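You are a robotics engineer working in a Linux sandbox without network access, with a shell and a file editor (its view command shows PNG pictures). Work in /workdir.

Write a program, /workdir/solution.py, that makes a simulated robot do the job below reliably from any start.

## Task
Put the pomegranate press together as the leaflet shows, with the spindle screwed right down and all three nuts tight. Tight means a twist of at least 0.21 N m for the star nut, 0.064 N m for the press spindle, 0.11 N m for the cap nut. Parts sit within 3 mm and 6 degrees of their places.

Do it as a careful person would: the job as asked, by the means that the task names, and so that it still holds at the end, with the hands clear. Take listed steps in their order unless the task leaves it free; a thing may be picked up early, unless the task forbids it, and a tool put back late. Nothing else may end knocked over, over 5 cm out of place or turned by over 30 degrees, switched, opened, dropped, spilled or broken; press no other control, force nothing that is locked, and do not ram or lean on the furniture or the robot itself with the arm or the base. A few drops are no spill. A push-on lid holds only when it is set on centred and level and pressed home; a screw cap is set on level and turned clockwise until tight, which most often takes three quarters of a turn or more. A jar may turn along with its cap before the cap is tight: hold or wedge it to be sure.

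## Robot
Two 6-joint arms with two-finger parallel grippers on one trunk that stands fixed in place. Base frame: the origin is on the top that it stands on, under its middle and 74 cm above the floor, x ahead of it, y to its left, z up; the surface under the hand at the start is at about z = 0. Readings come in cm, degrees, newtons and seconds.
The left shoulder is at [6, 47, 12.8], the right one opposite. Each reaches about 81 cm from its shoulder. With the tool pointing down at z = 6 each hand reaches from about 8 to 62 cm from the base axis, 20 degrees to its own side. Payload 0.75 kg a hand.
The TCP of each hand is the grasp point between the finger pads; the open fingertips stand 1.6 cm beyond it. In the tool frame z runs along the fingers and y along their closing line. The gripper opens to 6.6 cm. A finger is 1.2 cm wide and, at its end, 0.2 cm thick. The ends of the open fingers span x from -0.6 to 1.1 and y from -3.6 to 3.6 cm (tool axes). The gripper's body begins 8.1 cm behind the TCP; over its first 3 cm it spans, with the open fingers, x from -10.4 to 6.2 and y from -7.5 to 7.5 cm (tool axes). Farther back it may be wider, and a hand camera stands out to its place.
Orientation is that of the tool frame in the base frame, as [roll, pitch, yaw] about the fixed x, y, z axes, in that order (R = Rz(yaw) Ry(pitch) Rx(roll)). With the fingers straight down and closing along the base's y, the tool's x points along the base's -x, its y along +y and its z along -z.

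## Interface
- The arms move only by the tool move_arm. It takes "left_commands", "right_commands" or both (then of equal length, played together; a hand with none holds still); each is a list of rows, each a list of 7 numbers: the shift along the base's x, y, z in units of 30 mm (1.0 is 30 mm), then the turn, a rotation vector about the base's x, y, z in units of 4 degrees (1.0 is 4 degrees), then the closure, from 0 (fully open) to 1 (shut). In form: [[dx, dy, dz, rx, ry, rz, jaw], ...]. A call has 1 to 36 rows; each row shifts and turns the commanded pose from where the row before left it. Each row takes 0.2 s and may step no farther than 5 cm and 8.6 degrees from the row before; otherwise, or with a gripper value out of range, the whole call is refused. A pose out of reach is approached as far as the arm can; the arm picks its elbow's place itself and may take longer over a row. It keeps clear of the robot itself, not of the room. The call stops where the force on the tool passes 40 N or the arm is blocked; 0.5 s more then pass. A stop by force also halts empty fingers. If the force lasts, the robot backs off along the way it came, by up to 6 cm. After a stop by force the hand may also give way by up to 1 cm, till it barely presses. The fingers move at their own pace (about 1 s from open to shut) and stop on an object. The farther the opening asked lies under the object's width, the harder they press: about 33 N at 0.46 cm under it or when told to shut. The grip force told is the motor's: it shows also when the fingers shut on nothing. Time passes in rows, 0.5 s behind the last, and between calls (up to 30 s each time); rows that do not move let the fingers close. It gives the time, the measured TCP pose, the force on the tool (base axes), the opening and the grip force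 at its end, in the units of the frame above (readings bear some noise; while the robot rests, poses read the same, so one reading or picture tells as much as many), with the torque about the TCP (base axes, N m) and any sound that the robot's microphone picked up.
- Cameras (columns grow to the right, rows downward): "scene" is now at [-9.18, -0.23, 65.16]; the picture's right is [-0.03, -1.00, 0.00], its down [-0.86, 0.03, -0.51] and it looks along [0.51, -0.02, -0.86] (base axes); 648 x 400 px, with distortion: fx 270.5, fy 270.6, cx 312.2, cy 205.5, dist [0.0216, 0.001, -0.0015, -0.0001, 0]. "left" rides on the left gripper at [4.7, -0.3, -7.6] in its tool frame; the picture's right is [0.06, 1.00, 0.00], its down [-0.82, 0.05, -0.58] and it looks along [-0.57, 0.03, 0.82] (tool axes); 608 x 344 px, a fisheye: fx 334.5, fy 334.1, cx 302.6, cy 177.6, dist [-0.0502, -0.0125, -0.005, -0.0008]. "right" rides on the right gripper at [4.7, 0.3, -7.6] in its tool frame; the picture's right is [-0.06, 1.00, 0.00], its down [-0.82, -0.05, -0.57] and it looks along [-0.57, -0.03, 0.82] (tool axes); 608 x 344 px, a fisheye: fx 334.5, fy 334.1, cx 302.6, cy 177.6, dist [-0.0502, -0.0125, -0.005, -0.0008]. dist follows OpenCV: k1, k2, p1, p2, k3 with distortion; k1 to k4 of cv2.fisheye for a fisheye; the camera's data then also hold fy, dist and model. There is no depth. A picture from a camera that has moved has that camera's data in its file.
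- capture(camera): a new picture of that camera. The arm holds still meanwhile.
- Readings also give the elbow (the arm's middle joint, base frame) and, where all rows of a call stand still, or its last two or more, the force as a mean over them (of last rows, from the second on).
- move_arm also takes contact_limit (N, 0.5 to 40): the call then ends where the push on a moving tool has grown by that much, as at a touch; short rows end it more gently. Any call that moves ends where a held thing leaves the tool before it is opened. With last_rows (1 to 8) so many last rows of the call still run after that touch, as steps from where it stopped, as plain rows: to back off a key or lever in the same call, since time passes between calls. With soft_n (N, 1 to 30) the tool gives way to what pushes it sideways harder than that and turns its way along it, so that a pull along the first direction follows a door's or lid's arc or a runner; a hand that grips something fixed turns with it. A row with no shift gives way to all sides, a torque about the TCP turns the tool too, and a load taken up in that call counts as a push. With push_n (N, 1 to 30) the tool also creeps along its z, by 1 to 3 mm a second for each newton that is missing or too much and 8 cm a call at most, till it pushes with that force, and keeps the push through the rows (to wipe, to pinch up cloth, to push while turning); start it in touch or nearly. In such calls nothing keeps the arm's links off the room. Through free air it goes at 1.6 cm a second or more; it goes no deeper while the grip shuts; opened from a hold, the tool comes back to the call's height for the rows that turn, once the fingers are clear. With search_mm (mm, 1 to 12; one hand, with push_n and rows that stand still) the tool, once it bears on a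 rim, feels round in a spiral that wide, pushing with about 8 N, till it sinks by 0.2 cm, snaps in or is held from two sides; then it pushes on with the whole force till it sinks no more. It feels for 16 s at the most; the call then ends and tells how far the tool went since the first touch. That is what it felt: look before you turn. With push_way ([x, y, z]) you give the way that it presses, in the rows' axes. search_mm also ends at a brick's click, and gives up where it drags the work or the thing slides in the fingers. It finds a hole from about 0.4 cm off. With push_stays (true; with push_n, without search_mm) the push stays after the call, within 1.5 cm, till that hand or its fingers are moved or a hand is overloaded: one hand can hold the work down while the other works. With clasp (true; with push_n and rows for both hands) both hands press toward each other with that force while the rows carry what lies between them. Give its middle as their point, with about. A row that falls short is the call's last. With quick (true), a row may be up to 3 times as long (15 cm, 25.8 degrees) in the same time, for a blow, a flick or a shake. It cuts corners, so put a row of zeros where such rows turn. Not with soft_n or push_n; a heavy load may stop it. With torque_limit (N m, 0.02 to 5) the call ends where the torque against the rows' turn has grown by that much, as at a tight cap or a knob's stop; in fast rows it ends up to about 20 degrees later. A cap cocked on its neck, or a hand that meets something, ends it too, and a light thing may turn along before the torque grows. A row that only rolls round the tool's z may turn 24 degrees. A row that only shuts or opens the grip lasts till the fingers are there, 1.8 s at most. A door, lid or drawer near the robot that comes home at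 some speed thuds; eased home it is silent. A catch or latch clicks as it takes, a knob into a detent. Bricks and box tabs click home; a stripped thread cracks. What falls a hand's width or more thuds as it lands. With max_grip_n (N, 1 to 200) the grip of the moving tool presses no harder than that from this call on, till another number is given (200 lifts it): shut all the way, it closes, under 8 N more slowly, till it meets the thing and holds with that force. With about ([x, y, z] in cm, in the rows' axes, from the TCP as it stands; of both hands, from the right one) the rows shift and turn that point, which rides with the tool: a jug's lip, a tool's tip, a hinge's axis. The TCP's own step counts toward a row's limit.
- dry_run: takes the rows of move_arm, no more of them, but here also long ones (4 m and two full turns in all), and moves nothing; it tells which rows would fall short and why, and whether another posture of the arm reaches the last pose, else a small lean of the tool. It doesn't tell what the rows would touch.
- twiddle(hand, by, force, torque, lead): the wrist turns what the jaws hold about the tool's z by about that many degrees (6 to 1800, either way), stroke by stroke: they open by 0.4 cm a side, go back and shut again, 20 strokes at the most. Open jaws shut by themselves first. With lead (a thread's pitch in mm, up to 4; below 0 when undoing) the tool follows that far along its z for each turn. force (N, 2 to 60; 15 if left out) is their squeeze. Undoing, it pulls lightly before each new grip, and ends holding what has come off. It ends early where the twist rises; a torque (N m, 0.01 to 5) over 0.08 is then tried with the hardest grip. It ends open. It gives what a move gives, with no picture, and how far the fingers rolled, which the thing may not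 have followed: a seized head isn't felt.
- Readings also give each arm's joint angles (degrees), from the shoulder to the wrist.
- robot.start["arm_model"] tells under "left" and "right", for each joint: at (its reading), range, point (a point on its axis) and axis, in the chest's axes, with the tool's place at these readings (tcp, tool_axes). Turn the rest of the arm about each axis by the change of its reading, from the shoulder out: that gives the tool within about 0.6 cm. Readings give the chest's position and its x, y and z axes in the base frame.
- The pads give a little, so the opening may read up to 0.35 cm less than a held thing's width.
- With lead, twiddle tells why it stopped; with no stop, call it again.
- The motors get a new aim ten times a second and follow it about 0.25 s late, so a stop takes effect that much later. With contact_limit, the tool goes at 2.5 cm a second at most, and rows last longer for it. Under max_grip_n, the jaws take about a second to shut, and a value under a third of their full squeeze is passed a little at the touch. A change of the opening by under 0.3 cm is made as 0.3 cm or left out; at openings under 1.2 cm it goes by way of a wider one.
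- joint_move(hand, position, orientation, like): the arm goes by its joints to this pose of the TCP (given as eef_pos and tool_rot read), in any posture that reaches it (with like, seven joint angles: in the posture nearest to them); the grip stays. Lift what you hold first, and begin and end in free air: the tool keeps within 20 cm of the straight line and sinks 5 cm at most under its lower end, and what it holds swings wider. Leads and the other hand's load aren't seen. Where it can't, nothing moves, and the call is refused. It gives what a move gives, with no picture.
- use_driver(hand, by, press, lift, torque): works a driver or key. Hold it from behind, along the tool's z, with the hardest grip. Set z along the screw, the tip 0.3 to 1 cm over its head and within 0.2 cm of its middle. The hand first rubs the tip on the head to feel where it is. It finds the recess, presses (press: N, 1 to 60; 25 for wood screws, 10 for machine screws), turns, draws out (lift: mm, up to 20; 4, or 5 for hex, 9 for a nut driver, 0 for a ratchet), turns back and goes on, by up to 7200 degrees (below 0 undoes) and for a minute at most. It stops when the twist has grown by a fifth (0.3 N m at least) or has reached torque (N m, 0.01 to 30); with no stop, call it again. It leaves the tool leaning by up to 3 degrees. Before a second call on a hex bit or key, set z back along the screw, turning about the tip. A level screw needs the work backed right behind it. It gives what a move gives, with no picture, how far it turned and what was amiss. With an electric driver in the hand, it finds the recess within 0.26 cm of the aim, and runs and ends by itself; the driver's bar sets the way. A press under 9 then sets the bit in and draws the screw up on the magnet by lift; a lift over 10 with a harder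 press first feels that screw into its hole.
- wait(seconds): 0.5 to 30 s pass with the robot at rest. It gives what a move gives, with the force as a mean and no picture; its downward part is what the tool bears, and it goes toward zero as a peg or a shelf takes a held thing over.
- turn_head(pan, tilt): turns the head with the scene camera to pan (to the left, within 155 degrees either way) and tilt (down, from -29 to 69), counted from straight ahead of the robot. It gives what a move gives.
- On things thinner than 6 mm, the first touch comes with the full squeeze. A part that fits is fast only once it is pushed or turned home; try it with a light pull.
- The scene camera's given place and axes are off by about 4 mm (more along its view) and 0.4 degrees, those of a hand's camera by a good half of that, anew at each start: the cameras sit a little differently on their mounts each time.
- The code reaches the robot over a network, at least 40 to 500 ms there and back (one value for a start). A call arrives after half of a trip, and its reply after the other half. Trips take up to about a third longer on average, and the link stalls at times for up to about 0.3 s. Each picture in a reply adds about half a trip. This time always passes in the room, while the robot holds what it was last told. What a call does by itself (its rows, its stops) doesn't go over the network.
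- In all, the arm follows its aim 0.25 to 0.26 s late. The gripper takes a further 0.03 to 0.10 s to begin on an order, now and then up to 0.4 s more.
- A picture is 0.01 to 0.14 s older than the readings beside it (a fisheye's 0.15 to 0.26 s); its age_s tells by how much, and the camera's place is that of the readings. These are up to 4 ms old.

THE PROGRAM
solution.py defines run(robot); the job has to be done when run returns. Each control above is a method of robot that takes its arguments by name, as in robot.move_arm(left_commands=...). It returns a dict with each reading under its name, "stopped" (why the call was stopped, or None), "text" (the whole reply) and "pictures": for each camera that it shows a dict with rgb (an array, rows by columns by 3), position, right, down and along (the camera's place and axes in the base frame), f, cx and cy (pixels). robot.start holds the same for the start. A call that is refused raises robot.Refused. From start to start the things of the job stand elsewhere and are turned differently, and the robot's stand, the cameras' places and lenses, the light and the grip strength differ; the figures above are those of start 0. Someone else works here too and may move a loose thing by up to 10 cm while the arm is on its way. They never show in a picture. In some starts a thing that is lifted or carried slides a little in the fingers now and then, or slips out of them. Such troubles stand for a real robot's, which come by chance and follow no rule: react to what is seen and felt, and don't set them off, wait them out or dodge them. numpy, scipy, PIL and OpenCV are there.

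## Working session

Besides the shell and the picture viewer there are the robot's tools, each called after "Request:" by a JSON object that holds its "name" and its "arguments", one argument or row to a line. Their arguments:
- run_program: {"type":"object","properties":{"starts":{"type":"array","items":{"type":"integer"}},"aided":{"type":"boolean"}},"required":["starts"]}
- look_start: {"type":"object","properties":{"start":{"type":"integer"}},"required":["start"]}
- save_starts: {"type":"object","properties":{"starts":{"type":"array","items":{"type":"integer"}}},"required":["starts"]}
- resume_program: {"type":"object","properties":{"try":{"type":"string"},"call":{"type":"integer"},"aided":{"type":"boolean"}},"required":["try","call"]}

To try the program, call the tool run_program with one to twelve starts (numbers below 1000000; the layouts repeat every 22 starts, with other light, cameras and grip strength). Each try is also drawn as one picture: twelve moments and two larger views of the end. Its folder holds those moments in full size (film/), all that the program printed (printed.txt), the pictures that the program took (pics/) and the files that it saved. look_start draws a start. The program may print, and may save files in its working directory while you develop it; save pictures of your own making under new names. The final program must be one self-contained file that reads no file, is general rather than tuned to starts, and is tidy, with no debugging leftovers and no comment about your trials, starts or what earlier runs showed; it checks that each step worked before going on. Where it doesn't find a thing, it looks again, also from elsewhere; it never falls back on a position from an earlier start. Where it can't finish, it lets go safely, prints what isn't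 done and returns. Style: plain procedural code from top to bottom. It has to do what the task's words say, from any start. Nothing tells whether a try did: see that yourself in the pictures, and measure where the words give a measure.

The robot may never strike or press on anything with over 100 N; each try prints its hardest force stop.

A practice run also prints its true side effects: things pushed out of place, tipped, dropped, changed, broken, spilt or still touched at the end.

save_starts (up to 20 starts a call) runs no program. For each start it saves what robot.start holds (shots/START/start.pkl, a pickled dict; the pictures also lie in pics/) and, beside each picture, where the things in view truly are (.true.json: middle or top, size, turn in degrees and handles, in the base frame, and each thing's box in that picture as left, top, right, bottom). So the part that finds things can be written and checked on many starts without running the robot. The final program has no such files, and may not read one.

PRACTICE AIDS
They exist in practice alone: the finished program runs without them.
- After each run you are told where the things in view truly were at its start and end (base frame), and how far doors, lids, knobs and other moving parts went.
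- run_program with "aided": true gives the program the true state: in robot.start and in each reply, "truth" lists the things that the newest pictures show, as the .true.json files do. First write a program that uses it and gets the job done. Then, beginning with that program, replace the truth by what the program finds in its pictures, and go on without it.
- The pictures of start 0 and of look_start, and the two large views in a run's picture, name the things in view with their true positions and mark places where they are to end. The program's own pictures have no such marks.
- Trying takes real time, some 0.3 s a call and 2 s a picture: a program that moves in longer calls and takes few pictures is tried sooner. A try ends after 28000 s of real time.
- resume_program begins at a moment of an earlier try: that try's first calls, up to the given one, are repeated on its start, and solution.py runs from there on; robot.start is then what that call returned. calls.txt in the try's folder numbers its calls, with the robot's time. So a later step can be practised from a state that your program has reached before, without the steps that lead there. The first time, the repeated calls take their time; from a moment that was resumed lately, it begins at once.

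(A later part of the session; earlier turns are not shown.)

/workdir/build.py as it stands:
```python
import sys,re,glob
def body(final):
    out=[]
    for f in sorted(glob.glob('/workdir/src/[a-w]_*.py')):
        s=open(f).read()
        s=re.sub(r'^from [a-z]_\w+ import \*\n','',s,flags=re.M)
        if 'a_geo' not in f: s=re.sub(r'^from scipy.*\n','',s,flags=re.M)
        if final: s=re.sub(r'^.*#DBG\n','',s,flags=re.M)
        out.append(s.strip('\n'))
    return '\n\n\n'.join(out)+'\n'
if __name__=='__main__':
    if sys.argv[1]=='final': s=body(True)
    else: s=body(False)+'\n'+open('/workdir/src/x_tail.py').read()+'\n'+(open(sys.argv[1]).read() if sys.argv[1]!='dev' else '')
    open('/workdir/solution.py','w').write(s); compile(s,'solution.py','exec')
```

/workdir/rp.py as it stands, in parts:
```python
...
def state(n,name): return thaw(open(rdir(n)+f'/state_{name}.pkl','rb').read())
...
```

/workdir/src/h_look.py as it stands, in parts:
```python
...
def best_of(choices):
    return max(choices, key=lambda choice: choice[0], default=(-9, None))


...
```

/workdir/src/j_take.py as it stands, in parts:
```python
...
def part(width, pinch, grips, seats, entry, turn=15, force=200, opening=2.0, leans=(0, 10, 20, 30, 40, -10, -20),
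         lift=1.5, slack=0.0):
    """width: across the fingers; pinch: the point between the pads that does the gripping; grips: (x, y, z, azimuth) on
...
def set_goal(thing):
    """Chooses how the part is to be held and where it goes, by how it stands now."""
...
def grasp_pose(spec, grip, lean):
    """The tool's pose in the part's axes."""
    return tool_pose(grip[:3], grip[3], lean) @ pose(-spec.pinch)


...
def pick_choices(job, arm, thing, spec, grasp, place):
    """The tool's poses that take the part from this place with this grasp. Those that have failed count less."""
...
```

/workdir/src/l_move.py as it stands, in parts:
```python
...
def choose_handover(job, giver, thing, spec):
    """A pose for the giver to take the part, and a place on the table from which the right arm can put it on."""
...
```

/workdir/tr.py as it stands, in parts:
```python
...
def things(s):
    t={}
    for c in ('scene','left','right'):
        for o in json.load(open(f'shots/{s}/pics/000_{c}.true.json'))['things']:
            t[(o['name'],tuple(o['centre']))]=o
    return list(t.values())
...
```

```bash
cd /workdir && awk '/Trouble: the catcher is not on its seat/{f=1} f' runs/043_start302/log.txt | cut -c1-200 | head -90; ls runs/043_start302/*.pkl
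```

```text
Trouble: the catcher is not on its seat.
  ? call 205 shot 55 t 477.9 est [ 33.94 -11.36   6.15] [([33.6, -11.0, 6.2], 0)]
  survey {'disc': 0.61, 'catcher': 0.3, 'star 1': 0.68, 'star 2': 0.54, 'basket': 0.46, 'cap': 0.55, 'grip': 0.59, 'plunger': 0.62} []
  seated 0.00@0.00 0.00@0.60 0.00@1.20 [0. 0.] | true [ 0.06 -0.02  6.2 ] tilt 0 yaw 0 base [ 33.6 -11.  -88. ]
  seated 0.42@0.08 0.34@0.10 0.27@0.33 [0.02 0.12] | true [ 0.06 -0.02  6.2 ] tilt 0 yaw 0 base [ 33.6 -11.  -88. ]
== pan call 211 shot 58 t=499.9
  grasp 1.27
  look 0.36 0.49 [ 0.14 -0.03  0.09] 0
  look 0.35 0.17 [0.01 0.   0.08] 0
  look 0.31 0.12 [-0.01  0.01  0.03] 0
  at grasp [ 0.09 -0.03 -0.05] [-0.05 -0.09 -0.04  0.05  0.18 -0.03]
  gap 0.33 28.0
   held 0.27 103 [ 0.32  0.02 -0.3   0.7  -2.18 -3.84]
  examined 0.59 [ 28.78 -15.3    2.46] 1 [(0.59, 0), (0.58, 1), (0.57, 1), (0.5, 4), (0.59, 1), (0.59, 0), (0.59, 0), (0.58, 1)]
  grasp -9
  handover right -9 None
Trouble: there is no room to take the catcher.
  ? call 239 shot 64 t 577.5 est [ 28.79 -15.32   1.46] [([28.5, -15.0, 1.4], 0)]
  survey {'disc': 0.61, 'catcher': 0.45, 'star 1': 0.68, 'star 2': 0.55, 'basket': 0.46, 'cap': 0.56, 'grip': 0.59, 'plunger': 0.62} []
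  examined 0.57 [ 28.8  -15.26   2.44] 0 [(0.57, 1), (0.57, 0), (0.51, 4), (0.47, 6), (0.57, 0), (0.57, 0), (0.56, 0), (0.56, 1)]
  grasp -9
  handover right -9 None
Trouble: there is no room to take the catcher.
  ? call 246 shot 67 t 608.4 est [ 28.81 -15.28   1.44] [([28.5, -15.0, 1.4], 0)]
  survey {'disc': 0.61, 'catcher': 0.46, 'star 1': 0.67, 'star 2': 0.55, 'basket': 0.46, 'cap': 0.56, 'grip': 0.59, 'plunger': 0.61} []
  examined 0.57 [ 28.83 -15.24   2.44] 0 [(0.57, 0), (0.57, 1), (0.56, 1), (0.47, 5), (0.57, 0), (0.57, 0), (0.57, 0), (0.56, 1)]
  grasp -9
  handover right -9 None
Trouble: there is no room to take the catcher.
  ? call 253 shot 70 t 639.0 est [ 28.84 -15.25   1.44] [([28.5, -15.0, 1.4], 0)]
  survey {'disc': 0.61, 'catcher': 0.44, 'star 1': 0.67, 'star 2': 0.56, 'basket': 0.46, 'cap': 0.55, 'grip': 0.58, 'plunger': 0.62} []
  examined 0.57 [ 28.73 -15.29   2.46] 0 [(0.57, 0), (0.57, 0), (0.52, 3), (0.48, 5), (0.57, 0), (0.57, 1), (0.57, 0), (0.57, 1)]
  grasp -9
  handover right -9 None
Trouble: there is no room to take the catcher.
  ? call 260 shot 73 t 669.4 est [ 28.71 -15.29   1.45] [([28.5, -15.0, 1.4], 0)]
  survey {'disc': 0.6, 'catcher': 0.44, 'star 1': 0.67, 'star 2': 0.55, 'basket': 0.46, 'cap': 0.56, 'grip': 0.59, 'plunger': 0.61} []
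  examined 0.58 [ 28.82 -15.28   2.46] 0 [(0.58, 0), (0.58, 0), (0.58, 1), (0.48, 5), (0.58, 0), (0.58, 0), (0.58, 0), (0.57, 1)]
  grasp -9
  handover right -9 None
Trouble: there is no room to take the catcher.
  ? call 267 shot 76 t 699.5 est [ 28.83 -15.29   1.45] [([28.5, -15.0, 1.4], 0)]
  survey {'disc': 0.61, 'catcher': 0.43, 'star 1': 0.68, 'star 2': 0.54, 'basket': 0.46, 'cap': 0.56, 'grip': 0.59, 'plunger': 0.62} []
  examined 0.57 [ 28.71 -15.28   2.46] 1 [(0.57, 1), (0.57, 0), (0.51, 3), (0.47, 5), (0.57, 0), (0.57, 0), (0.57, 0), (0.57, 1)]
  grasp -9
  handover right -9 None
Trouble: there is no room to take the catcher.
  ? call 274 shot 79 t 729.5 est [ 28.69 -15.28   1.46] [([28.5, -15.0, 1.4], 0)]
  survey {'disc': 0.61, 'catcher': 0.43, 'star 1': 0.68, 'star 2': 0.55, 'basket': 0.47, 'cap': 0.56, 'grip': 0.59, 'plunger': 0.61} []
  examined 0.57 [ 28.83 -15.24   2.44] 0 [(0.57, 0), (0.57, 0), (0.57, 1), (0.48, 5), (0.57, 0), (0.57, 0), (0.57, 0), (0.57, 1)]
  grasp -9
  handover right -9 None
Trouble: there is no room to take the catcher.
  ? call 281 shot 82 t 759.4 est [ 28.84 -15.25   1.43] [([28.5, -15.0, 1.4], 0)]
  survey {'disc': 0.61, 'catcher': 0.44, 'star 1': 0.68, 'star 2': 0.56, 'basket': 0.46, 'cap': 0.56, 'grip': 0.59, 'plunger': 0.61} []
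  examined 0.57 [ 28.81 -15.25   2.46] 0 [(0.57, 0), (0.57, 0), (0.51, 3), (0.47, 5), (0.57, 0), (0.57, 0), (0.56, 0), (0.56, 1)]
  grasp -9
  handover right -9 None
Trouble: there is no room to take the catcher.
  ? call 288 shot 85 t 789.2 est [ 28.82 -15.26   1.46] [([28.5, -15.0, 1.4], 0)]
  survey {'disc': 0.61, 'catcher': 0.43, 'star 1': 0.68, 'star 2': 0.56, 'basket': 0.46, 'cap': 0.55, 'grip': 0.59, 'plunger': 0.61} []
  examined 0.58 [ 28.71 -15.28   2.46] 0 [(0.58, 0), (0.58, 0), (0.58, 0), (0.49, 4), (0.58, 0), (0.58, 0), (0.58, 0), (0.58, 1)]
  grasp -9
  handover right -9 None
Trouble: there is no room to take the catcher.
  ? call 295 shot 88 t 819.0 est [ 28.69 -15.28   1.45] [([28.5, -15.0, 1.4], 0)]
  survey {'disc': 0.61, 'catcher': 0.44, 'star 1': 0.68, 'star 2': 0.55, 'basket': 0.46, 'cap': 0.56, 'grip': 0.59, 'plunger': 0.61} []
  examined 0.58 [ 28.81 -15.24   2.44] 0 [(0.58, 0), (0.58, 0), (0.52, 3), (0.48, 4), (0.58, 0), (0.58, 0), (0.58, 0), (0.57, 1)]
  grasp -9
  handover right -9 None
Trouble: there is no room to take the catcher.
  ? call 302 shot 91 t 849.5 est [ 28.82 -15.25   1.44] [([28.5, -15.0, 1.4], 0)]
Not fitted: catcher, pan, disc, basket, plunger, tube 1, tube 2, bar, washer 1, washer 2, star 1, star 2, spindle, grip, cap.
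runs/043_start302/data.pkl
runs/043_start302/state_catcher.pkl
runs/043_start302/state_cup.pkl
runs/043_start302/state_pan.pkl
runs/043_start302/state_ready.pkl
runs/043_start302/state_t205.pkl
runs/043_start302/state_t239.pkl
runs/043_start302/state_t246.pkl
runs/043_start302/state_t253.pkl
runs/043_start302/state_t260.pkl
runs/043_start302/state_t267.pkl
runs/043_start302/state_t274.pkl
runs/043_start302/state_t281.pkl
runs/043_start302/state_t288.pkl
runs/043_start302/state_t295.pkl
runs/043_start302/state_t302.pkl
```

```bash
cd /workdir && cat src/f_room.py; cat src/x_tail.py
```

```text
from c_arm import *
from d_fit import *
from e_parts import *
# ---------------------------------------------------------------- keeping clear of things

ROBOT_POSTS = [(0, 0, 6.5, 4), (-2, 0, 5, 70), (6, 47, 11.3, 15), (6, -47, 11.3, 15), (6, 47, 8, 18), (6, -47, 8, 18),
               (-8, 47, 10, 8), (-8, -47, 10, 8)]
CRUISE = 8.0


def lattice(x, y, z, step):
    axes = [np.linspace(a, b, int(np.ceil(abs(b - a) / step)) + 1) for a, b in (x, y, z)]
    return np.stack(np.meshgrid(*axes), -1).reshape(-1, 3)


def balls(points, radius):
    """Rows of x, y, z, the reach sideways and the reach downward."""
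    return np.c_[points, np.full((len(points), 2), radius)]


HAND_BODY = np.vstack([balls(lattice((-2, 2), (-6.5, 6.5), (-10.5, -9.1), 1.7), 1.1),
                       balls(lattice((-9, -3), (-1, 1), (-14, -10.9), 2.0), 1.5),
                       balls(lattice((3.6, 5.4), (-0.5, 0.5), (-9, -7.4), 1.0), 1.1),
                       balls(lattice((0, 0), (0, 0), (-21, -13), 2.7), 4.0)])
FINGER = balls(np.vstack([lattice((0.02 - 0.36 * back, 0.95 + 0.2 * back), (0.12, 0.12 + 0.43 * min(back, 7)),
                                  (1.55 - back, 1.55 - back), 0.5 + 0.15 * back)
                          for back in (0, 0.6, 1.3, 2.1, 3, 4, 5.2, 6.5, 8)]), 0.15)


def hand_balls(gap):
    finger = FINGER + (0, gap / 2, 0, 0, 0)
    return np.vstack([HAND_BODY, finger, finger * (1, -1, 1, 1, 1)])


def balls_along(T, distances, radius):
    return balls(apply(T, np.outer(distances, UP)), radius)


def link_balls(side, q):
    upper, fore, _ = arm_links(side, q)
    return np.r_[balls_along(upper, (12, 18, 24, 30.6), 3.6), balls_along(fore, (6, 12, 18, 24, 30), 3.6)]


def posts_of(thing):
    """Upright cylinders (x, y, radius, top) that enclose the thing."""
    T = world(thing)
    if tilt_of(T) < 20:
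        return [(*apply(T, (x, y, top))[:2], radius, T[2, 3] + top) for x, y, radius, top in thing.shape.posts]
    return [(x, y, max(r0, r1), z + max(r0, r1)) for _, _, r0, z0, r1, z1 in thing.shape.skins if z1 > z0
            for x, y, z in apply(T, np.outer(np.linspace(z0 + 0.3, z1 - 0.3, int(z1 - z0) + 2), UP))]


def with_parts(job, holder):
    return [holder] + [thing for thing in job.things.values() if thing.parent is holder]


def in_hand(arm):
    return inv(arm.hand.T) @ world(arm.load)


def load_balls(thing, held):
    if tilt_of(world(thing)) > 20:
        return balls(apply(held, thing.shape.corners), 0.3)
    return np.array([(*apply(held, (x, y, 0)), radius, 0.1) for x, y, radius, _ in thing.shape.posts])


def surroundings(job, arm, ignore=(), gap=None, load=True):
    """What the arm has to keep clear of, and the hand with whatever it carries."""
    carried = [other.load for other in job.arms.values()]
    posts = ROBOT_POSTS + [post for thing in job.things.values() if thing.seen
                           and not any(thing is other for other in [*ignore, *carried]) for post in posts_of(thing)]
    other = job.arms["left" if arm.side == "right" else "right"]
    hand = hand_balls(arm.gap if gap is None else gap)
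    if load and arm.load is not None:
        hand = np.r_[hand, load_balls(arm.load, in_hand(arm))]
    other_arm = np.r_[link_balls(other.side, other.q), balls_along(hand_pose(other), (-2, -9, -16), 8)]
    return Record(posts=np.array(posts + job.clutter), leaflet=job.things["leaflet"], wall=job.wall, hand=hand,
                  side=arm.side, other=other_arm)


def clearance(room, T, floor=-9.0):
    """The least distance between the arm, with its tool at T, and its surroundings or a floor at this height."""
    q = inverse(room.side, T)
    if q is None:
        return -9.0
    moving = np.r_[np.c_[apply(T, room.hand[:, :3]), room.hand[:, 3:]], link_balls(room.side, q)[4:]]
    x, y, z, radius, drop = moving.T
    low = z - drop
    posts = room.posts[room.posts[:, 3] > low.min() - 6]
    posts = posts[norm(posts[:, :2] - T[:2, 3]) - posts[:, 2] < norm(moving[:, :2] - T[:2, 3]).max() + 8]
    gaps = np.maximum(np.hypot(x[:, None] - posts[:, 0], y[:, None] - posts[:, 1]) - posts[:, 2] - radius[:, None],
                      low[:, None] - posts[:, 3])
    deep, aside, _ = apply(inv(room.leaflet.T), moving[:, :3]).T
    leaflet = np.max([0.5 * z - 0.866 * deep, np.abs(aside) - LEAFLET[1], z - LEAFLET[2]], axis=0) - radius
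    coarse = moving[radius > 1]
    arms = norm(coarse[:, None, :3] - room.other[:, :3]) - coarse[:, 3:4] - room.other[:, 3] - 2
    return float(min(gaps.min(initial=10.0), leaflet.min(), (room.wall - x - radius).min(), low.min() - floor,
                     low[drop > 1].min() - 0.5, arms.min()))


def joint_path(a, b):
    steps = max(np.abs(b - a) / (3, 3, 3, 6, 5, 6.5))
    return list(np.linspace(a, b, int(np.ceil(steps)) + 1)[1:])


def line_path(arm, start, goal, step=1.0):
    """Motor angles along a straight line of the tool, or None where the arm can't follow it."""
    turn = rotvec(goal @ inv(start))
    count = max(1, int(np.ceil(max(norm(goal[:3, 3] - start[:3, 3]) / step, norm(turn) / 4))))
    path = [motor_angles(arm, pose(start[:3, 3] + (goal - start)[:3, 3] * t, rot(turn * t) @ start[:3, :3]))
            for t in np.arange(1, count + 1) / count]
    if any(q is None for q in path) or not within_limits(path[-1]) or np.abs(np.diff(path, axis=0)).max(initial=0) > 40:
        return None
    return path


def is_free(arm, room, path, margin):
    order = sorted(range(len(path)), key=lambda k: k % 4)
    return all(clearance(room, true_pose(arm, path[k]), CRUISE - margin) > margin for k in order)


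def ways_out(arm, room, T, margin):
    """Short paths from T up into free air, each a list of motor angles that begins at T."""
    first = motor_angles(arm, T)
    inward = unit((SHOULDER[arm.side] - T[:3, 3]) * (1, 1, 0))
    ways = [[first]] if is_free(arm, room, [first], margin) else []
    usual = [(0, direction) for direction in (UP, -T[:3, 2], unit(UP + 0.5 * inward), unit(UP + 1.5 * inward))]
    for lift, direction in usual + [(lift, unit((*xy, 1.2))) for lift in (3, 9) for xy in circle(1, 6)]:
        if lift and len(ways) > 2:
            break
        way, least, kept = [first], clearance(room, T), -6
        for distance in np.arange(1.5, 27, 1.5):
            step = shifted(T, UP * min(distance, lift) + direction * max(distance - lift, 0))
            q = motor_angles(arm, step)
            room_left = clearance(room, step) if within_limits(q, -1.5) else -9
            if room_left < min(margin, least - 0.15):
                break
            way, least = way + [q], max(least, room_left)
            if distance >= kept + 6 and is_free(arm, room, [q], margin):
                ways.append(way)
                kept = distance
    return sorted(ways, key=len)


def detours(a, b):
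    """Pairs of postures by way of which an arm can get from a to b: over things, or round in front of the trunk."""
    high = [[np.array([q[0], shoulder, elbow, 0, pitch, q[5]]) for q in (a, b)]
            for shoulder, elbow, pitch in ((-15, 85, 105), (-30, 90, 100), (0, 70, 90))]
    return high + [[q * (share, 1, 1, 1, 1, 1) for q in (a, b)] for share in (0.88, 0.75)]


def plan(arm, room, goal, margin=1.8):
    """Motor angles that take the tool to the goal without touching anything, or None."""
    if not within_limits(motor_angles(arm, goal)):
        return None
    outs, ins = ways_out(arm, room, hand_pose(arm), margin), ways_out(arm, room, goal, margin)
    pairs = sorted(((a, b) for a in outs for b in ins), key=lambda pair: len(pair[0]) + len(pair[1]))
    for out, back in pairs[:30] + pairs[30::3]:
        middle = joint_path(out[-1], back[-1])
        if is_free(arm, room, middle, margin):
            return out[1:] + middle + back[-2::-1]
    for out, back in pairs[::-7][:8]:
        for first, second in detours(out[-1], back[-1]):
            middle = joint_path(out[-1], first) + joint_path(first, second) + joint_path(second, back[-1])
            if is_free(arm, room, middle, margin):
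                return out[1:] + middle + back[-2::-1]
    return None
import pickle, os, sys, time, numpy as np
np.set_printoptions(precision=2,suppress=True,linewidth=250)
np.set_printoptions(legacy='1.25')
NAMES={'press base':'base','juice cup':'cup','seed catcher':'catcher','juice pan':'pan','drain disc':'disc','press basket':'basket','press plunger':'plunger','spacer tube':'tube','crossbar':'bar','washer':'washer','star nut':'star','press spindle':'spindle','hand grip':'grip','cap nut':'cap'}
def truth_pose(o):
    k=NAMES[o['name']]; c=np.array(o['centre']); T=flat(*c,o['yaw'])@pose(R=rot((o['tilt'],0,0)))
    return T@pose((0,{'base':3.4,'pan':1.58}.get(k,0),-o['size'][2]/2))
def truth_things(truth):
    out={}
    for o in truth or []:
        if o['name'] in NAMES:
            k=NAMES[o['name']]; n=k
            if k in('tube','washer','star'): n=k+(' 2' if k+' 1' in out else ' 1')
            out[n]=truth_pose(o)
    return out
class Spy:
    "records calls and pictures"
    def __init__(s,robot): s.r=robot; s.start=robot.start; s.Refused=robot.Refused; s.log=[]; s.n=0; s.last=robot.start; s.truth=robot.start.get('truth'); s.known=truth_things(s.truth); s.job=None; os.makedirs('shots',exist_ok=True)
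    def __getattr__(s,name):
        def call(**kw):
            if s.last.get('time',0)>CAP[0]: raise SystemError('dev time cap')
            r=getattr(s.r,name)(**kw)
            if 'time' in r and 'left_eef_pos' in r: s.last=r
            for c,p in (r.get('pictures') or {}).items():
                s.truth=r.get('truth'); s.known.update(truth_things(s.truth)); p=dict(p); p['rgb']=cv2.imencode('.jpg',p['rgb'],[1,97,cv2.IMWRITE_JPEG_SAMPLING_FACTOR,0x111111])[1]
                pickle.dump(dict(cam=c,pic=p,truth=r.get('truth'),call=len(s.log)+1,job=frozen(s.job),state={k:v for k,v in s.last.items() if k not in('pictures','text','truth')}),open(f'shots/{s.n:03d}.pkl','wb')); s.n+=1; SHOT[0]=s.n-1
            s.log.append((name,kw,{k:v for k,v in r.items() if k not in('pictures','truth')}))
            extra=[l for l in r.get('text','').split('\n') if any(w in l for w in ('sound','heard','thud','crack','click'))] if name!='capture' else []
            if (r.get('stopped') and 'torque_limit' not in kw) or extra: print('  !!',len(s.log),name,r.get('stopped'),extra)
            return r
        return call
    def save(s,**extra): pickle.dump(dict(log=s.log,**extra),open('data.pkl','wb'))
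SHOT=[0]; CAP=[3100]
def debug_trouble(job,th=None):
    if th is None: return
    B=job.robot.known.get('base'); n=len(job.robot.log); open(f'state_t{n}.pkl','wb').write(frozen(job))
    print('  ? call',n,'shot',SHOT[0],'t',job.reply.get('time'),'est',world(th)[:3,3],[(P[:3,3].round(1).tolist(),round(tilt_of(P))) for m,P in job.robot.known.items() if m.split()[0]==th.kind])
def frozen(job):
    if job is None: return None
    r,rep=job.robot,job.reply; job.robot=None; job.reply={k:v for k,v in rep.items() if k not in('pictures','truth')}
    for t in job.things.values(): t.shape=None
    b=pickle.dumps(job); job.robot,job.reply=r,rep
    for t in job.things.values(): t.shape=SHAPES[t.kind]
    return b
def thaw(b,robot=None):
    job=pickle.loads(b); job.robot=robot; vars(job).setdefault('wall',68.)
    for t in job.things.values():
        t.shape=SHAPES[t.kind]
        vars(t).setdefault('failed',[]); vars(t).setdefault('hemmed_in',0.); vars(t).setdefault('fallen',False); vars(t).setdefault('measured',False); t.holder=job.things['base']
        if hasattr(t,'spec'): t.spec=PARTS.get('lying '*t.lying+t.kind,PARTS[t.kind]); t.hover=t.depth+(2.8 if is_keyed(t) else 1.8); vars(t).setdefault('held_match',1.)
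    if robot is not None: robot.job=job
    return job
def mark(job,name):
    open(f'state_{name}.pkl','wb').write(frozen(job)); print(f'== {name} call {len(job.robot.log)} shot {SHOT[0]} t={job.reply.get("time")}',flush=True)
def restore(robot,run,name): return thaw(open(f'/workdir/runs/{run}/state_{name}.pkl','rb').read(),robot)

_search=search
def draw(view,bodies,solids,tag):
    if not view.lens.fisheye: return
    im=cv2.resize((255*(view.rgb[:,:,::-1]/255.)**.75).astype(np.uint8),None,fx=1.5,fy=1.5,interpolation=cv2.INTER_CUBIC) if not hasattr(view,'im') else view.im
    for b in bodies:
        e=visible_edges(view,b,list(bodies)+list(solids))
        if not len(e.index): continue
        find_edges(e,2); w=edge_errors(e,1.0)[2]
        for p,ww in zip(e.pixels,w): cv2.circle(im,tuple(np.round(((p+.5)*1.5-.5)*16).astype(int)),16,(0,255,0) if ww>.15 else (255,0,255),-1,cv2.LINE_AA,4)
    if not hasattr(view,'im'): view.no=SHOT[0]; view.tag=''
    view.im=im; view.tag+=tag+' '; o=im[::-1,::-1].copy(); cv2.putText(o,f'{view.no} {view.tag}',(4,16),0,.6,(0,255,255),1)
    os.makedirs('fits',exist_ok=True); cv2.imwrite(f'fits/{view.no:03d}.jpg',o,[1,85])
def search(view,body,bodies,solids,*a,**k):
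    m=_search(view,body,bodies,solids,*a,**k); draw(view,bodies,solids,f"{getattr(bodies[0],'name','')} {m:.2f}"); return m
def nearest_true(job,th):
    T=truth_things(job.robot.truth); B=job.robot.known.get('base'); est=inv(job.things['base'].T)@world(th)
    c=[inv(B)@P for n,P in T.items() if n.split()[0]==th.kind and B is not None]
    return (min(c,key=lambda P:norm(P[:3,3]-est[:3,3])) if c else None),est
def truly(job,th):
    P,est=nearest_true(job,th); B=job.robot.known.get('base')
    return '' if P is None else f'| true {P[:3,3]} tilt {tilt_of(P):.0f} yaw {yaw_of(P):.0f} base {as_six(B)[[0,1,5]].round(1)}'
def debug_truth(job,arm):
    th=arm.load; P,est=nearest_true(job,th)
    if P is not None:
        mid=(0,0,th.shape.corners[:,2].max()/2)
        print('  est-true (mid)',apply(est,mid)-apply(P,mid),'tilt',round(tilt_of(est),1),round(tilt_of(P),1),'yaw',round(wrap(2*(yaw_of(est)-yaw_of(P)))/2,1) if is_keyed(th) else '')
_new_job=new_job; _run=run
def new_job(robot):
    job=_new_job(robot)
    if isinstance(robot,Spy): robot.job=job
    return job
def logged(f,robot):
    "runs f with prints going to log.txt; only a digest is printed"
    import io,contextlib,traceback
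    robot=Spy(robot)
    with open('log.txt','w',buffering=1) as out, contextlib.redirect_stdout(out):
        try: f(robot)
        except Exception: print('CRASH',traceback.format_exc()[-900:])
    robot.save(); L=open('log.txt').read().split('\n'); last=[l for l in L if l.startswith('==')][-1:]
    print(last,[l[:70] for l in L if l.startswith(('Trouble','CRASH','Not','The'))][:8])
def run(robot): logged(_run,robot)
```

```bash
cd /workdir && cat > q60.py <<'EOF'
from rp import *
job=state((43,302),'t302'); arm=job.arms['right']; th=job.things['catcher']; print(th.hemmed_in, th.T[:3,3], job.things['base'].T[:3,3], job.clutter)
set_goal(th)
RIM=part(1.0,(0.3,0,1.1),[(0,y,1.9,0) for y in (2.2,-2.2)],[],0,opening=1.6,force=12,lift=2.5)
for hem in (0,1):
  th.hemmed_in=hem
  for name,spec in (('norm',th.spec),('rim',RIM)):
    for lean in (0,10,20,30,40,-10,-20,-30):
        print(hem,name,lean,[round(best_of(pick_choices(job,arm,th,spec,grasp_pose(spec,g,lean),th.T))[0],2) for g in spec.grips])
import time
for side in ('right','left'):
  t=time.time(); r=choose_handover(job,job.arms[side],th,RIM); print(side,r[0],r[1] and r[1][2][:3,3],time.time()-t)
EOF
python q60.py
```

```text
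1.0 [ 28.82 -15.25   1.44] [ 34.04 -11.3    0.  ] [(20.851063829787233, 37.213888888888846, 1.1, 4), (22.340425531914892, 37.213888888888846, 1.1, 3), (23.829787234042552, 37.213888888888846, 1.1, 7), (25.319148936170212, 37.213888888888846, 1.1, 4), (20.851063829787233, 38.69861111111106, 1.1, 3), (25.319148936170212, 38.69861111111106, 1.1, 4), (20.851063829787233, 40.183333333333294, 1.1, 8), (22.340425531914892, 40.183333333333294, 1.1, 9), (23.829787234042552, 40.183333333333294, 1.1, 6), (25.319148936170212, 40.183333333333294, 1.1, 4), (31.27659574468085, 40.183333333333294, 1.1, 7), (32.76595744680851, 40.183333333333294, 1.1, 6), (34.25531914893617, 40.183333333333294, 1.1, 4), (20.851063829787233, 41.66805555555551, 1.1, 6), (22.340425531914892, 41.66805555555551, 1.1, 9), (23.829787234042552, 41.66805555555551, 1.1, 6), (25.319148936170212, 41.66805555555551, 1.1, 4), (31.27659574468085, 41.66805555555551, 1.1, 6), (32.76595744680851, 41.66805555555551, 1.1, 5), (34.25531914893617, 41.66805555555551, 1.1, 4), (20.851063829787233, 43.15277777777774, 1.1, 4), (22.340425531914892, 43.15277777777774, 1.1, 3), (23.829787234042552, 43.15277777777774, 1.1, 6), (25.319148936170212, 43.15277777777774, 1.1, 4), (31.27659574468085, 43.15277777777774, 1.1, 4), (32.76595744680851, 43.15277777777774, 1.1, 3), (34.25531914893617, 43.15277777777774, 1.1, 3), (40.212765957446805, 43.15277777777774, 1.1, 3), (41.702127659574465, 43.15277777777774, 1.1, 3), (43.191489361702125, 43.15277777777774, 1.1, 3), (20.851063829787233, 44.63749999999996, 1.1, 3), (22.340425531914892, 44.63749999999996, 1.1, 2), (25.319148936170212, 44.63749999999996, 1.1, 4), (32.76595744680851, 44.63749999999996, 1.1, 2), (40.212765957446805, 44.63749999999996, 1.1, 3), (23.829787234042552, 46.12222222222219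, 1.1, 6), (40.212765957446805, 46.12222222222219, 1.1, 3), (23.829787234042552, 47.60694444444442, 1.1, 6), (25.319148936170212, 47.60694444444442, 1.1, 4), (40.212765957446805, 47.60694444444442, 1.1, 3), (23.829787234042552, 49.09166666666664, 1.1, 6), (25.319148936170212, 49.09166666666664, 1.1, 4), (40.212765957446805, 49.09166666666664, 1.1, 3), (46.170212765957444, 49.09166666666664, 1.1, 3), (47.659574468085104, 49.09166666666664, 1.1, 2), (25.319148936170212, 50.57638888888887, 1.1, 4), (32.76595744680851, 50.57638888888887, 1.1, 8), (34.25531914893617, 50.57638888888887, 1.1, 6), (40.212765957446805, 50.57638888888887, 1.1, 3), (25.319148936170212, 52.06111111111109, 1.1, 2), (31.27659574468085, 52.06111111111109, 1.1, 7), (32.76595744680851, 52.06111111111109, 1.1, 7), (34.25531914893617, 52.06111111111109, 1.1, 6), (35.744680851063826, 52.06111111111109, 1.1, 4), (40.212765957446805, 52.06111111111109, 1.1, 3), (32.76595744680851, 53.54583333333332, 1.1, 5), (34.25531914893617, 53.54583333333332, 1.1, 5), (35.744680851063826, 53.54583333333332, 1.1, 4), (37.234042553191486, 53.54583333333332, 1.1, 2), (40.212765957446805, 53.54583333333332, 1.1, 3), (50.638297872340424, 53.54583333333332, 1.1, 9), (52.12765957446808, 53.54583333333332, 1.1, 9), (53.61702127659574, 53.54583333333332, 1.1, 9), (55.1063829787234, 53.54583333333332, 1.1, 9), (56.59574468085106, 53.54583333333332, 1.1, 7), (58.08510638297872, 53.54583333333332, 1.1, 6), (59.57446808510638, 53.54583333333332, 1.1, 5), (61.06382978723404, 53.54583333333332, 1.1, 5), (62.5531914893617, 53.54583333333332, 1.1, 4), (64.04255319148936, 53.54583333333332, 1.1, 4), (65.53191489361701, 53.54583333333332, 1.1, 3), (67.02127659574468, 53.54583333333332, 1.1, 2), (34.25531914893617, 55.03055555555554, 1.1, 3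), (35.744680851063826, 55.03055555555554, 1.1, 3), (37.234042553191486, 55.03055555555554, 1.1, 2), (40.212765957446805, 55.03055555555554, 1.1, 2), (47.659574468085104, 55.03055555555554, 1.1, 2), (50.638297872340424, 55.03055555555554, 1.1, 9), (52.12765957446808, 55.03055555555554, 1.1, 9), (53.61702127659574, 55.03055555555554, 1.1, 9), (55.1063829787234, 55.03055555555554, 1.1, 9), (56.59574468085106, 55.03055555555554, 1.1, 9), (58.08510638297872, 55.03055555555554, 1.1, 6), (59.57446808510638, 55.03055555555554, 1.1, 5), (61.06382978723404, 55.03055555555554, 1.1, 4), (62.5531914893617, 55.03055555555554, 1.1, 3), (64.04255319148936, 55.03055555555554, 1.1, 3), (65.53191489361701, 55.03055555555554, 1.1, 2), (34.25531914893617, 56.51527777777777, 1.1, 2), (35.744680851063826, 56.51527777777777, 1.1, 2), (50.638297872340424, 56.51527777777777, 1.1, 9), (52.12765957446808, 56.51527777777777, 1.1, 8), (53.61702127659574, 56.51527777777777, 1.1, 9), (55.1063829787234, 56.51527777777777, 1.1, 9), (56.59574468085106, 56.51527777777777, 1.1, 9), (58.08510638297872, 56.51527777777777, 1.1, 9), (59.57446808510638, 56.51527777777777, 1.1, 5), (61.06382978723404, 56.51527777777777, 1.1, 3), (62.5531914893617, 56.51527777777777, 1.1, 2), (64.04255319148936, 56.51527777777777, 1.1, 2), (50.638297872340424, 58.0, 1.1, 9), (52.12765957446808, 58.0, 1.1, 9), (53.61702127659574, 58.0, 1.1, 7), (55.1063829787234, 58.0, 1.1, 9), (56.59574468085106, 58.0, 1.1, 9), (58.08510638297872, 58.0, 1.1, 9), (59.57446808510638, 58.0, 1.1, 9), (61.06382978723404, 58.0, 1.1, 3), (62.5531914893617, 58.0, 1.1, 2), (14, -68.90000000000022, 6, 14), (20, -68.90000000000022, 6, 14), (26, -68.90000000000022, 6, 14), (32, -68.90000000000022, 6, 14), (38, -68.90000000000022, 6, 14), (44, -68.90000000000022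, 6, 14), (50, -68.90000000000022, 6, 14), (56, -68.90000000000022, 6, 14), (62, -68.90000000000022, 6, 14), (68, -68.90000000000022, 6, 14), (74, -68.90000000000022, 6, 14)]
0 norm 0 [-0.31]
0 norm 10 [-0.46]
0 norm 20 [-0.46]
0 norm 30 [-0.29]
0 norm 40 [-0.38]
0 norm -10 [-0.23]
0 norm -20 [-0.34]
0 norm -30 [-0.56]
0 rim 0 [2.42, 2.53]
0 rim 10 [1.99, 2.05]
0 rim 20 [-0.08, 2.05]
0 rim 30 [-0.14, 2.04]
0 rim 40 [1.78, 1.85]
0 rim -10 [2.17, 0.34]
0 rim -20 [2.38, -0.19]
0 rim -30 [2.25, -0.0]
1 norm 0 [-0.31]
1 norm 10 [-0.46]
1 norm 20 [-0.46]
1 norm 30 [-0.29]
1 norm 40 [-0.38]
1 norm -10 [-0.23]
1 norm -20 [-0.34]
1 norm -30 [-0.56]
1 rim 0 [2.42, 2.53]
1 rim 10 [1.99, 2.05]
1 rim 20 [-0.08, 2.05]
1 rim 30 [-0.14, 2.07]
1 rim 40 [1.78, 2.03]
1 rim -10 [2.17, 0.34]
1 rim -20 [2.38, -0.19]
1 rim -30 [2.26, -0.0]
right 2.3785908281358963 [ 35.5 -27.    0. ] 1.639552116394043
left 0.021098349095680726 [14.5  0.   0. ] 11.033362627029419
```

```bash
cd /workdir && grep -n "def is_loose" -A3 src/*.py; grep -n "def lose_sight" -A10 src/*.py; sed -n 100,175p src/e_parts.py; cat ghost.py | head -90
```

```text
src/i_find.py:217:def is_loose(thing):
src/i_find.py-218-    return thing.parent is None
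src/i_find.py-219-
src/i_find.py-220-
src/i_find.py:419:def lose_sight(thing):
src/i_find.py-420-    thing.not_at.append(middle_of(thing.shape, thing.T))
src/i_find.py-421-    thing.seen, thing.racked = False, thing.racked and len(thing.not_at) < 2
src/i_find.py-422-    return Trouble(f"the {thing.name} is not where it was seen")
src/i_find.py-423-
src/i_find.py-424-
src/i_find.py-425-def is_lying_spindle(thing):
src/i_find.py-426-    return thing.kind == "spindle" and thing.seen and tilt_of(thing.T) > 45
src/i_find.py-427-
src/i_find.py-428-
src/i_find.py-429-def measure_spindle(job, arm, thing):
        add_hull(shape, apply(spin(angle), box((-1.52, 1.52), (-0.2, 0.2), (0.7, 1.57))))
    shape.posts = [(0, 0, 1.6, 1.8)]
    return shape


def square_edges(shape, half, z, count):
    corners = [(half, half, z), (-half, half, z), (-half, -half, z), (half, -half, z)]
    for a, b in zip(corners, corners[1:] + corners[:1]):
        add_line(shape, a, b, count)


def grip_shape():
    shape = turned([(2.6, 0), (2.69, 0.16), (2.69, 0.96), (2.56, 1.2), (0, 1.2)], [])
    for z in (0.16, 0.96):
        add_loop(shape, lobed(2.88, 2.715, 12, 96), z)
    square_edges(shape, 0.4, 1.2, 8)
    shape.posts = [(0, 0, 2.88, 1.2)]
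    return shape


def spindle_shape():
    collar = [(1.2, 3.86), (1.31, 3.96), (1.31, 5.93), (1.2, 6.03)]
    shape = turned([(0, 0), (0.33, 0), (0.56, 0.7), (0.56, 3.86), *collar, (0.29, 6.03), (0.29, 8.1), (0, 8.2)],
                   [(0.33, 0, 10), *[(*rim, 32) for rim in collar], (0.2, 8.18, 14)],
                   [(0.33, 0, 0.52, 0.7, 3), (0.585, 0.8, 0.585, 3.8, 10), (1.31, 4, 1.31, 5.9, 8),
                    (0.29, 7.3, 0.29, 8, 5)])
    add_hull(shape, box((-0.38, 0.38), (-0.38, 0.38), (6, 7.16)))
    for z in (6.03, 7.17):
        square_edges(shape, 0.39, z, 3)
    for x, y, _ in box((-0.39, 0.39), (-0.39, 0.39), (0,)):
        add_line(shape, (x, y, 6), (x, y, 7.2), 5)
    shape.posts = [(0, 0, 1.3, 6), (0, 0, 0.5, 8.2)]
    return shape


def leaflet_shape():
    """The leaflet leans back from its lower edge."""
    shape = new_shape()
    corners = [(0, -LEAFLET[1], 0), (0, LEAFLET[1], 0), LEAFLET, LEAFLET * (1, -1, 1)]
    add_hull(shape, corners + [LEAFLET * (1, 1, 0), LEAFLET * (1, -1, 0)])
    for a, b in zip(corners, corners[1:] + corners[:1]):
        add_line(shape, a, b, 25)
    shape.posts = [(x, y, 3, 0.5) for x in (3, 8, 13) for y in np.linspace(-18.5, 18.5, 11)]
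    return shape


SHAPES = {
    "leaflet": leaflet_shape(),
    "base": base_shape(),
    "rack": rack_shape(),
    "cup": turned([(0, 0), (2.39, 0), (2.39, 4), (2.13, 4), (2.08, 0.38), (0, 0.38)],
                  [(2.39, 4, 48), (2.13, 4, 48), (2.39, 0.05, 48), (2.03, 0.38, 32)], [(2.39, 0.3, 2.39, 3.7, 8)]),
    "catcher": turned([(0, 0), (1.7, 0), (1.9, 1.8), (2.71, 1.8), (2.71, 2), (1.82, 2), (1.52, 0.28), (0, 0.28)],
                      [(2.71, 2, 48), (1.82, 2, 48), (1.52, 0.28, 32)]),
    "pan": pan_shape(),
    "disc": turned([(0, 0), (2.72, 0), (2.72, 1.0), (2.6, 1.2), (0, 1.2)],
                   [(2.72, 1.1, 64), (0.31, 1.2, 20), (2.7, 0, 32)]),
    "basket": turned([(3.095, 0), (3.095, 5.5), (2.865, 5.5), (2.865, 0)],
                     [(3.095, 5.5, 64), (2.865, 5.5, 64), (3.095, 0, 48), (2.865, 0, 48)],
                     [(3.095, 0.3, 3.095, 5.2, 12)]),
    "plunger": turned([(0, 0), (2.72, 0), (2.72, 0.45), (0.8, 0.45), (0.8, 5.7), (0.72, 5.8), (0, 5.8)],
                      [(2.72, 0, 48), (2.72, 0.45, 48), (0.72, 5.8, 32)], [(0.8, 0.45, 0.8, 5.7, 12)]),
    "tube": turned([(0.8, 0), (0.8, 9.1), (0.47, 9.1)], [(0.8, 9.1, 28), (0.47, 9.1, 18), (0.8, 0, 20)],
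                   [(0.8, 0, 0.8, 9.1, 20)]),
    "bar": bar_shape(),
    "washer": turned([(0.44, 0), (0.8, 0), (0.8, 0.18), (0.44, 0.18)],
                     [(0.8, 0.18, 28), (0.44, 0.18, 18), (0.8, 0, 28)]),
    "star": star_shape(),
    "spindle": spindle_shape(),
    "grip": grip_shape(),
    "cap": turned([(1.1, 0), (1.1, 1.3), (0.6, 1.65), (0, 1.8)],
                  [(1.1, 0, 32), (1.1, 1.3, 32)], [(1.1, 0, 1.1, 1.3, 4)]),
}
ROUND = ("cup", "catcher", "disc", "basket", "plunger", "tube", "washer", "cap")
SHAPES["plunger"].posts = [(0, 0, 2.75, 0.5), (0, 0, 0.8, 5.8)]
PLUNGER_TOP = turned([(0.72, 5.8), (0, 5.8)], [(0.72, 5.8, 48)])
import sys,time,io,contextlib,traceback
exec(open('rp.py').read())
import t4
def upd(arm): arm.hand.T=hand_pose(arm)
ROWS=[0]
def follow(job,arm,path,free=True,**o): arm.q=np.array(path[-1]); upd(arm); ROWS[0]+=len(path)+8; return True
def set_gap(job,arm,gap,force=200): arm.jaw=1-gap/6.6; arm.gap=gap if gap else 3.0; ROWS[0]+=10
def relax(job,arm): ROWS[0]+=5
def regain_aim(job,arm): pass
def roll(job,arm,d,**o): arm.q[5]+=d; upd(arm); return 'torque_limit' not in o
def hand_view(job,arm): ROWS[0]+=10
def look_past_load(*a): pass
def measure_held(*a,**k): return .5
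def measure_base(*a): return .5
def close_on(job,arm,thing,spec,force): arm.jaw=1; arm.gap=spec.width; ROWS[0]+=10
def follow_base(*a): return .5
def measure_spindle(job,arm,thing): thing.measured=True
def is_threaded(*a): return True
def measure_loose(*a): ROWS[0]+=10
def measure_seated(job,arm,thing,*a): return .5,flat(*thing.seat,yaw_of(thing.T))
def calibrate_mount(*a): pass
def calibrate_arm(job,arm,*a): arm.calibrated=True
def tighten(*a): return 1
def plunger_offset(*a): return np.zeros(3)
SP=pickle.load(open('v/spindles.pkl','rb'))
for k in (12,16): SP[k]=SP[k]@pose((0,0,4.1))@pose(R=rot((180,0,0)))@pose((0,0,-4.1))
def look_round(job): [park(job,a) for a in job.arms.values()]
def truly(*a): return ''
def debug_truth(*a): pass
def mark(*a): pass
for k in eval(sys.argv[1]) if __name__=='__main__' else []:
    job=thaw(open(f'v/job{k}.pkl','rb').read()); T=t4.truth_all(k); sh=(T['base']-job.things['base'].T)[:3,3]*(1,1,0); job.reply={h+n:[0,0,0] for h in ('left','right') for n in('_force','_ft_torque','_finger_force')}; job.reply['stopped']=None
    for n,th in job.things.items():
        if n=='spindle':
            th.T=shifted(SP[k],-sh); th.seen=True
        if not th.seen:
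            c=[X for m,X in T.items() if m.split()[0]==th.kind]; o=job.things['star 1'].T
            th.T=shifted(flat(*max(c,key=lambda X:norm((X-o)[:3,3]))[:2,3]),-sh); th.seen=True
    map_clutter(job,t4.views(k)[0]); job.wall=wall_foot(t4.views(k)[0],job.edge)-1
    job.arms['right'].calibrated=True; out=[]; ROWS[0]=0; t0=time.time()
    for a in job.arms.values(): a.aim_known=True
    for n in STEPS:
        th=job.cur=job.things[n]; f=io.StringIO(); err=''
        with contextlib.redirect_stdout(f):
            st=frozen(job)
            try: fit_part(job,th)
            except Trouble as e:
                open(f'v/g{k}_{n}.pkl','wb').write(st); open(f'v/g{k}_{n}_end.pkl','wb').write(frozen(job))
                err=f'!!{e} [{traceback.extract_tb(e.__traceback__)[-2].name}]'; th.T=flat(*th.spec.seats[th.number]); th.parent=job.things['base']; th.done=True
                for a in job.arms.values(): a.load=None; a.q=motor_angles(a,tool_pose((27,54*np.sign(SHOULDER[a.side][1]),27),0)); upd(a)
        L=f.getvalue().split('\n'); g=[l.split()[1] for l in L if l.startswith('  grasp')]; h=[l.split()[1][0]+l.split()[2]+l.split()[3][:4] for l in L if l.startswith('  handover')]
        if h or err or min(map(float,g+['9']))<1: out.append(f"{n} {' '.join(g+h)} {err}")
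        if 'dragged' in f.getvalue(): out.append('DRAG '+n+' '+str([l.split(']')[0][9:] for l in L if 'dragged' in l])+str(round(base_strain(job.things['base'].T),1)))
    print(k,round(time.time()-t0),ROWS[0]//5,out,flush=True)
```

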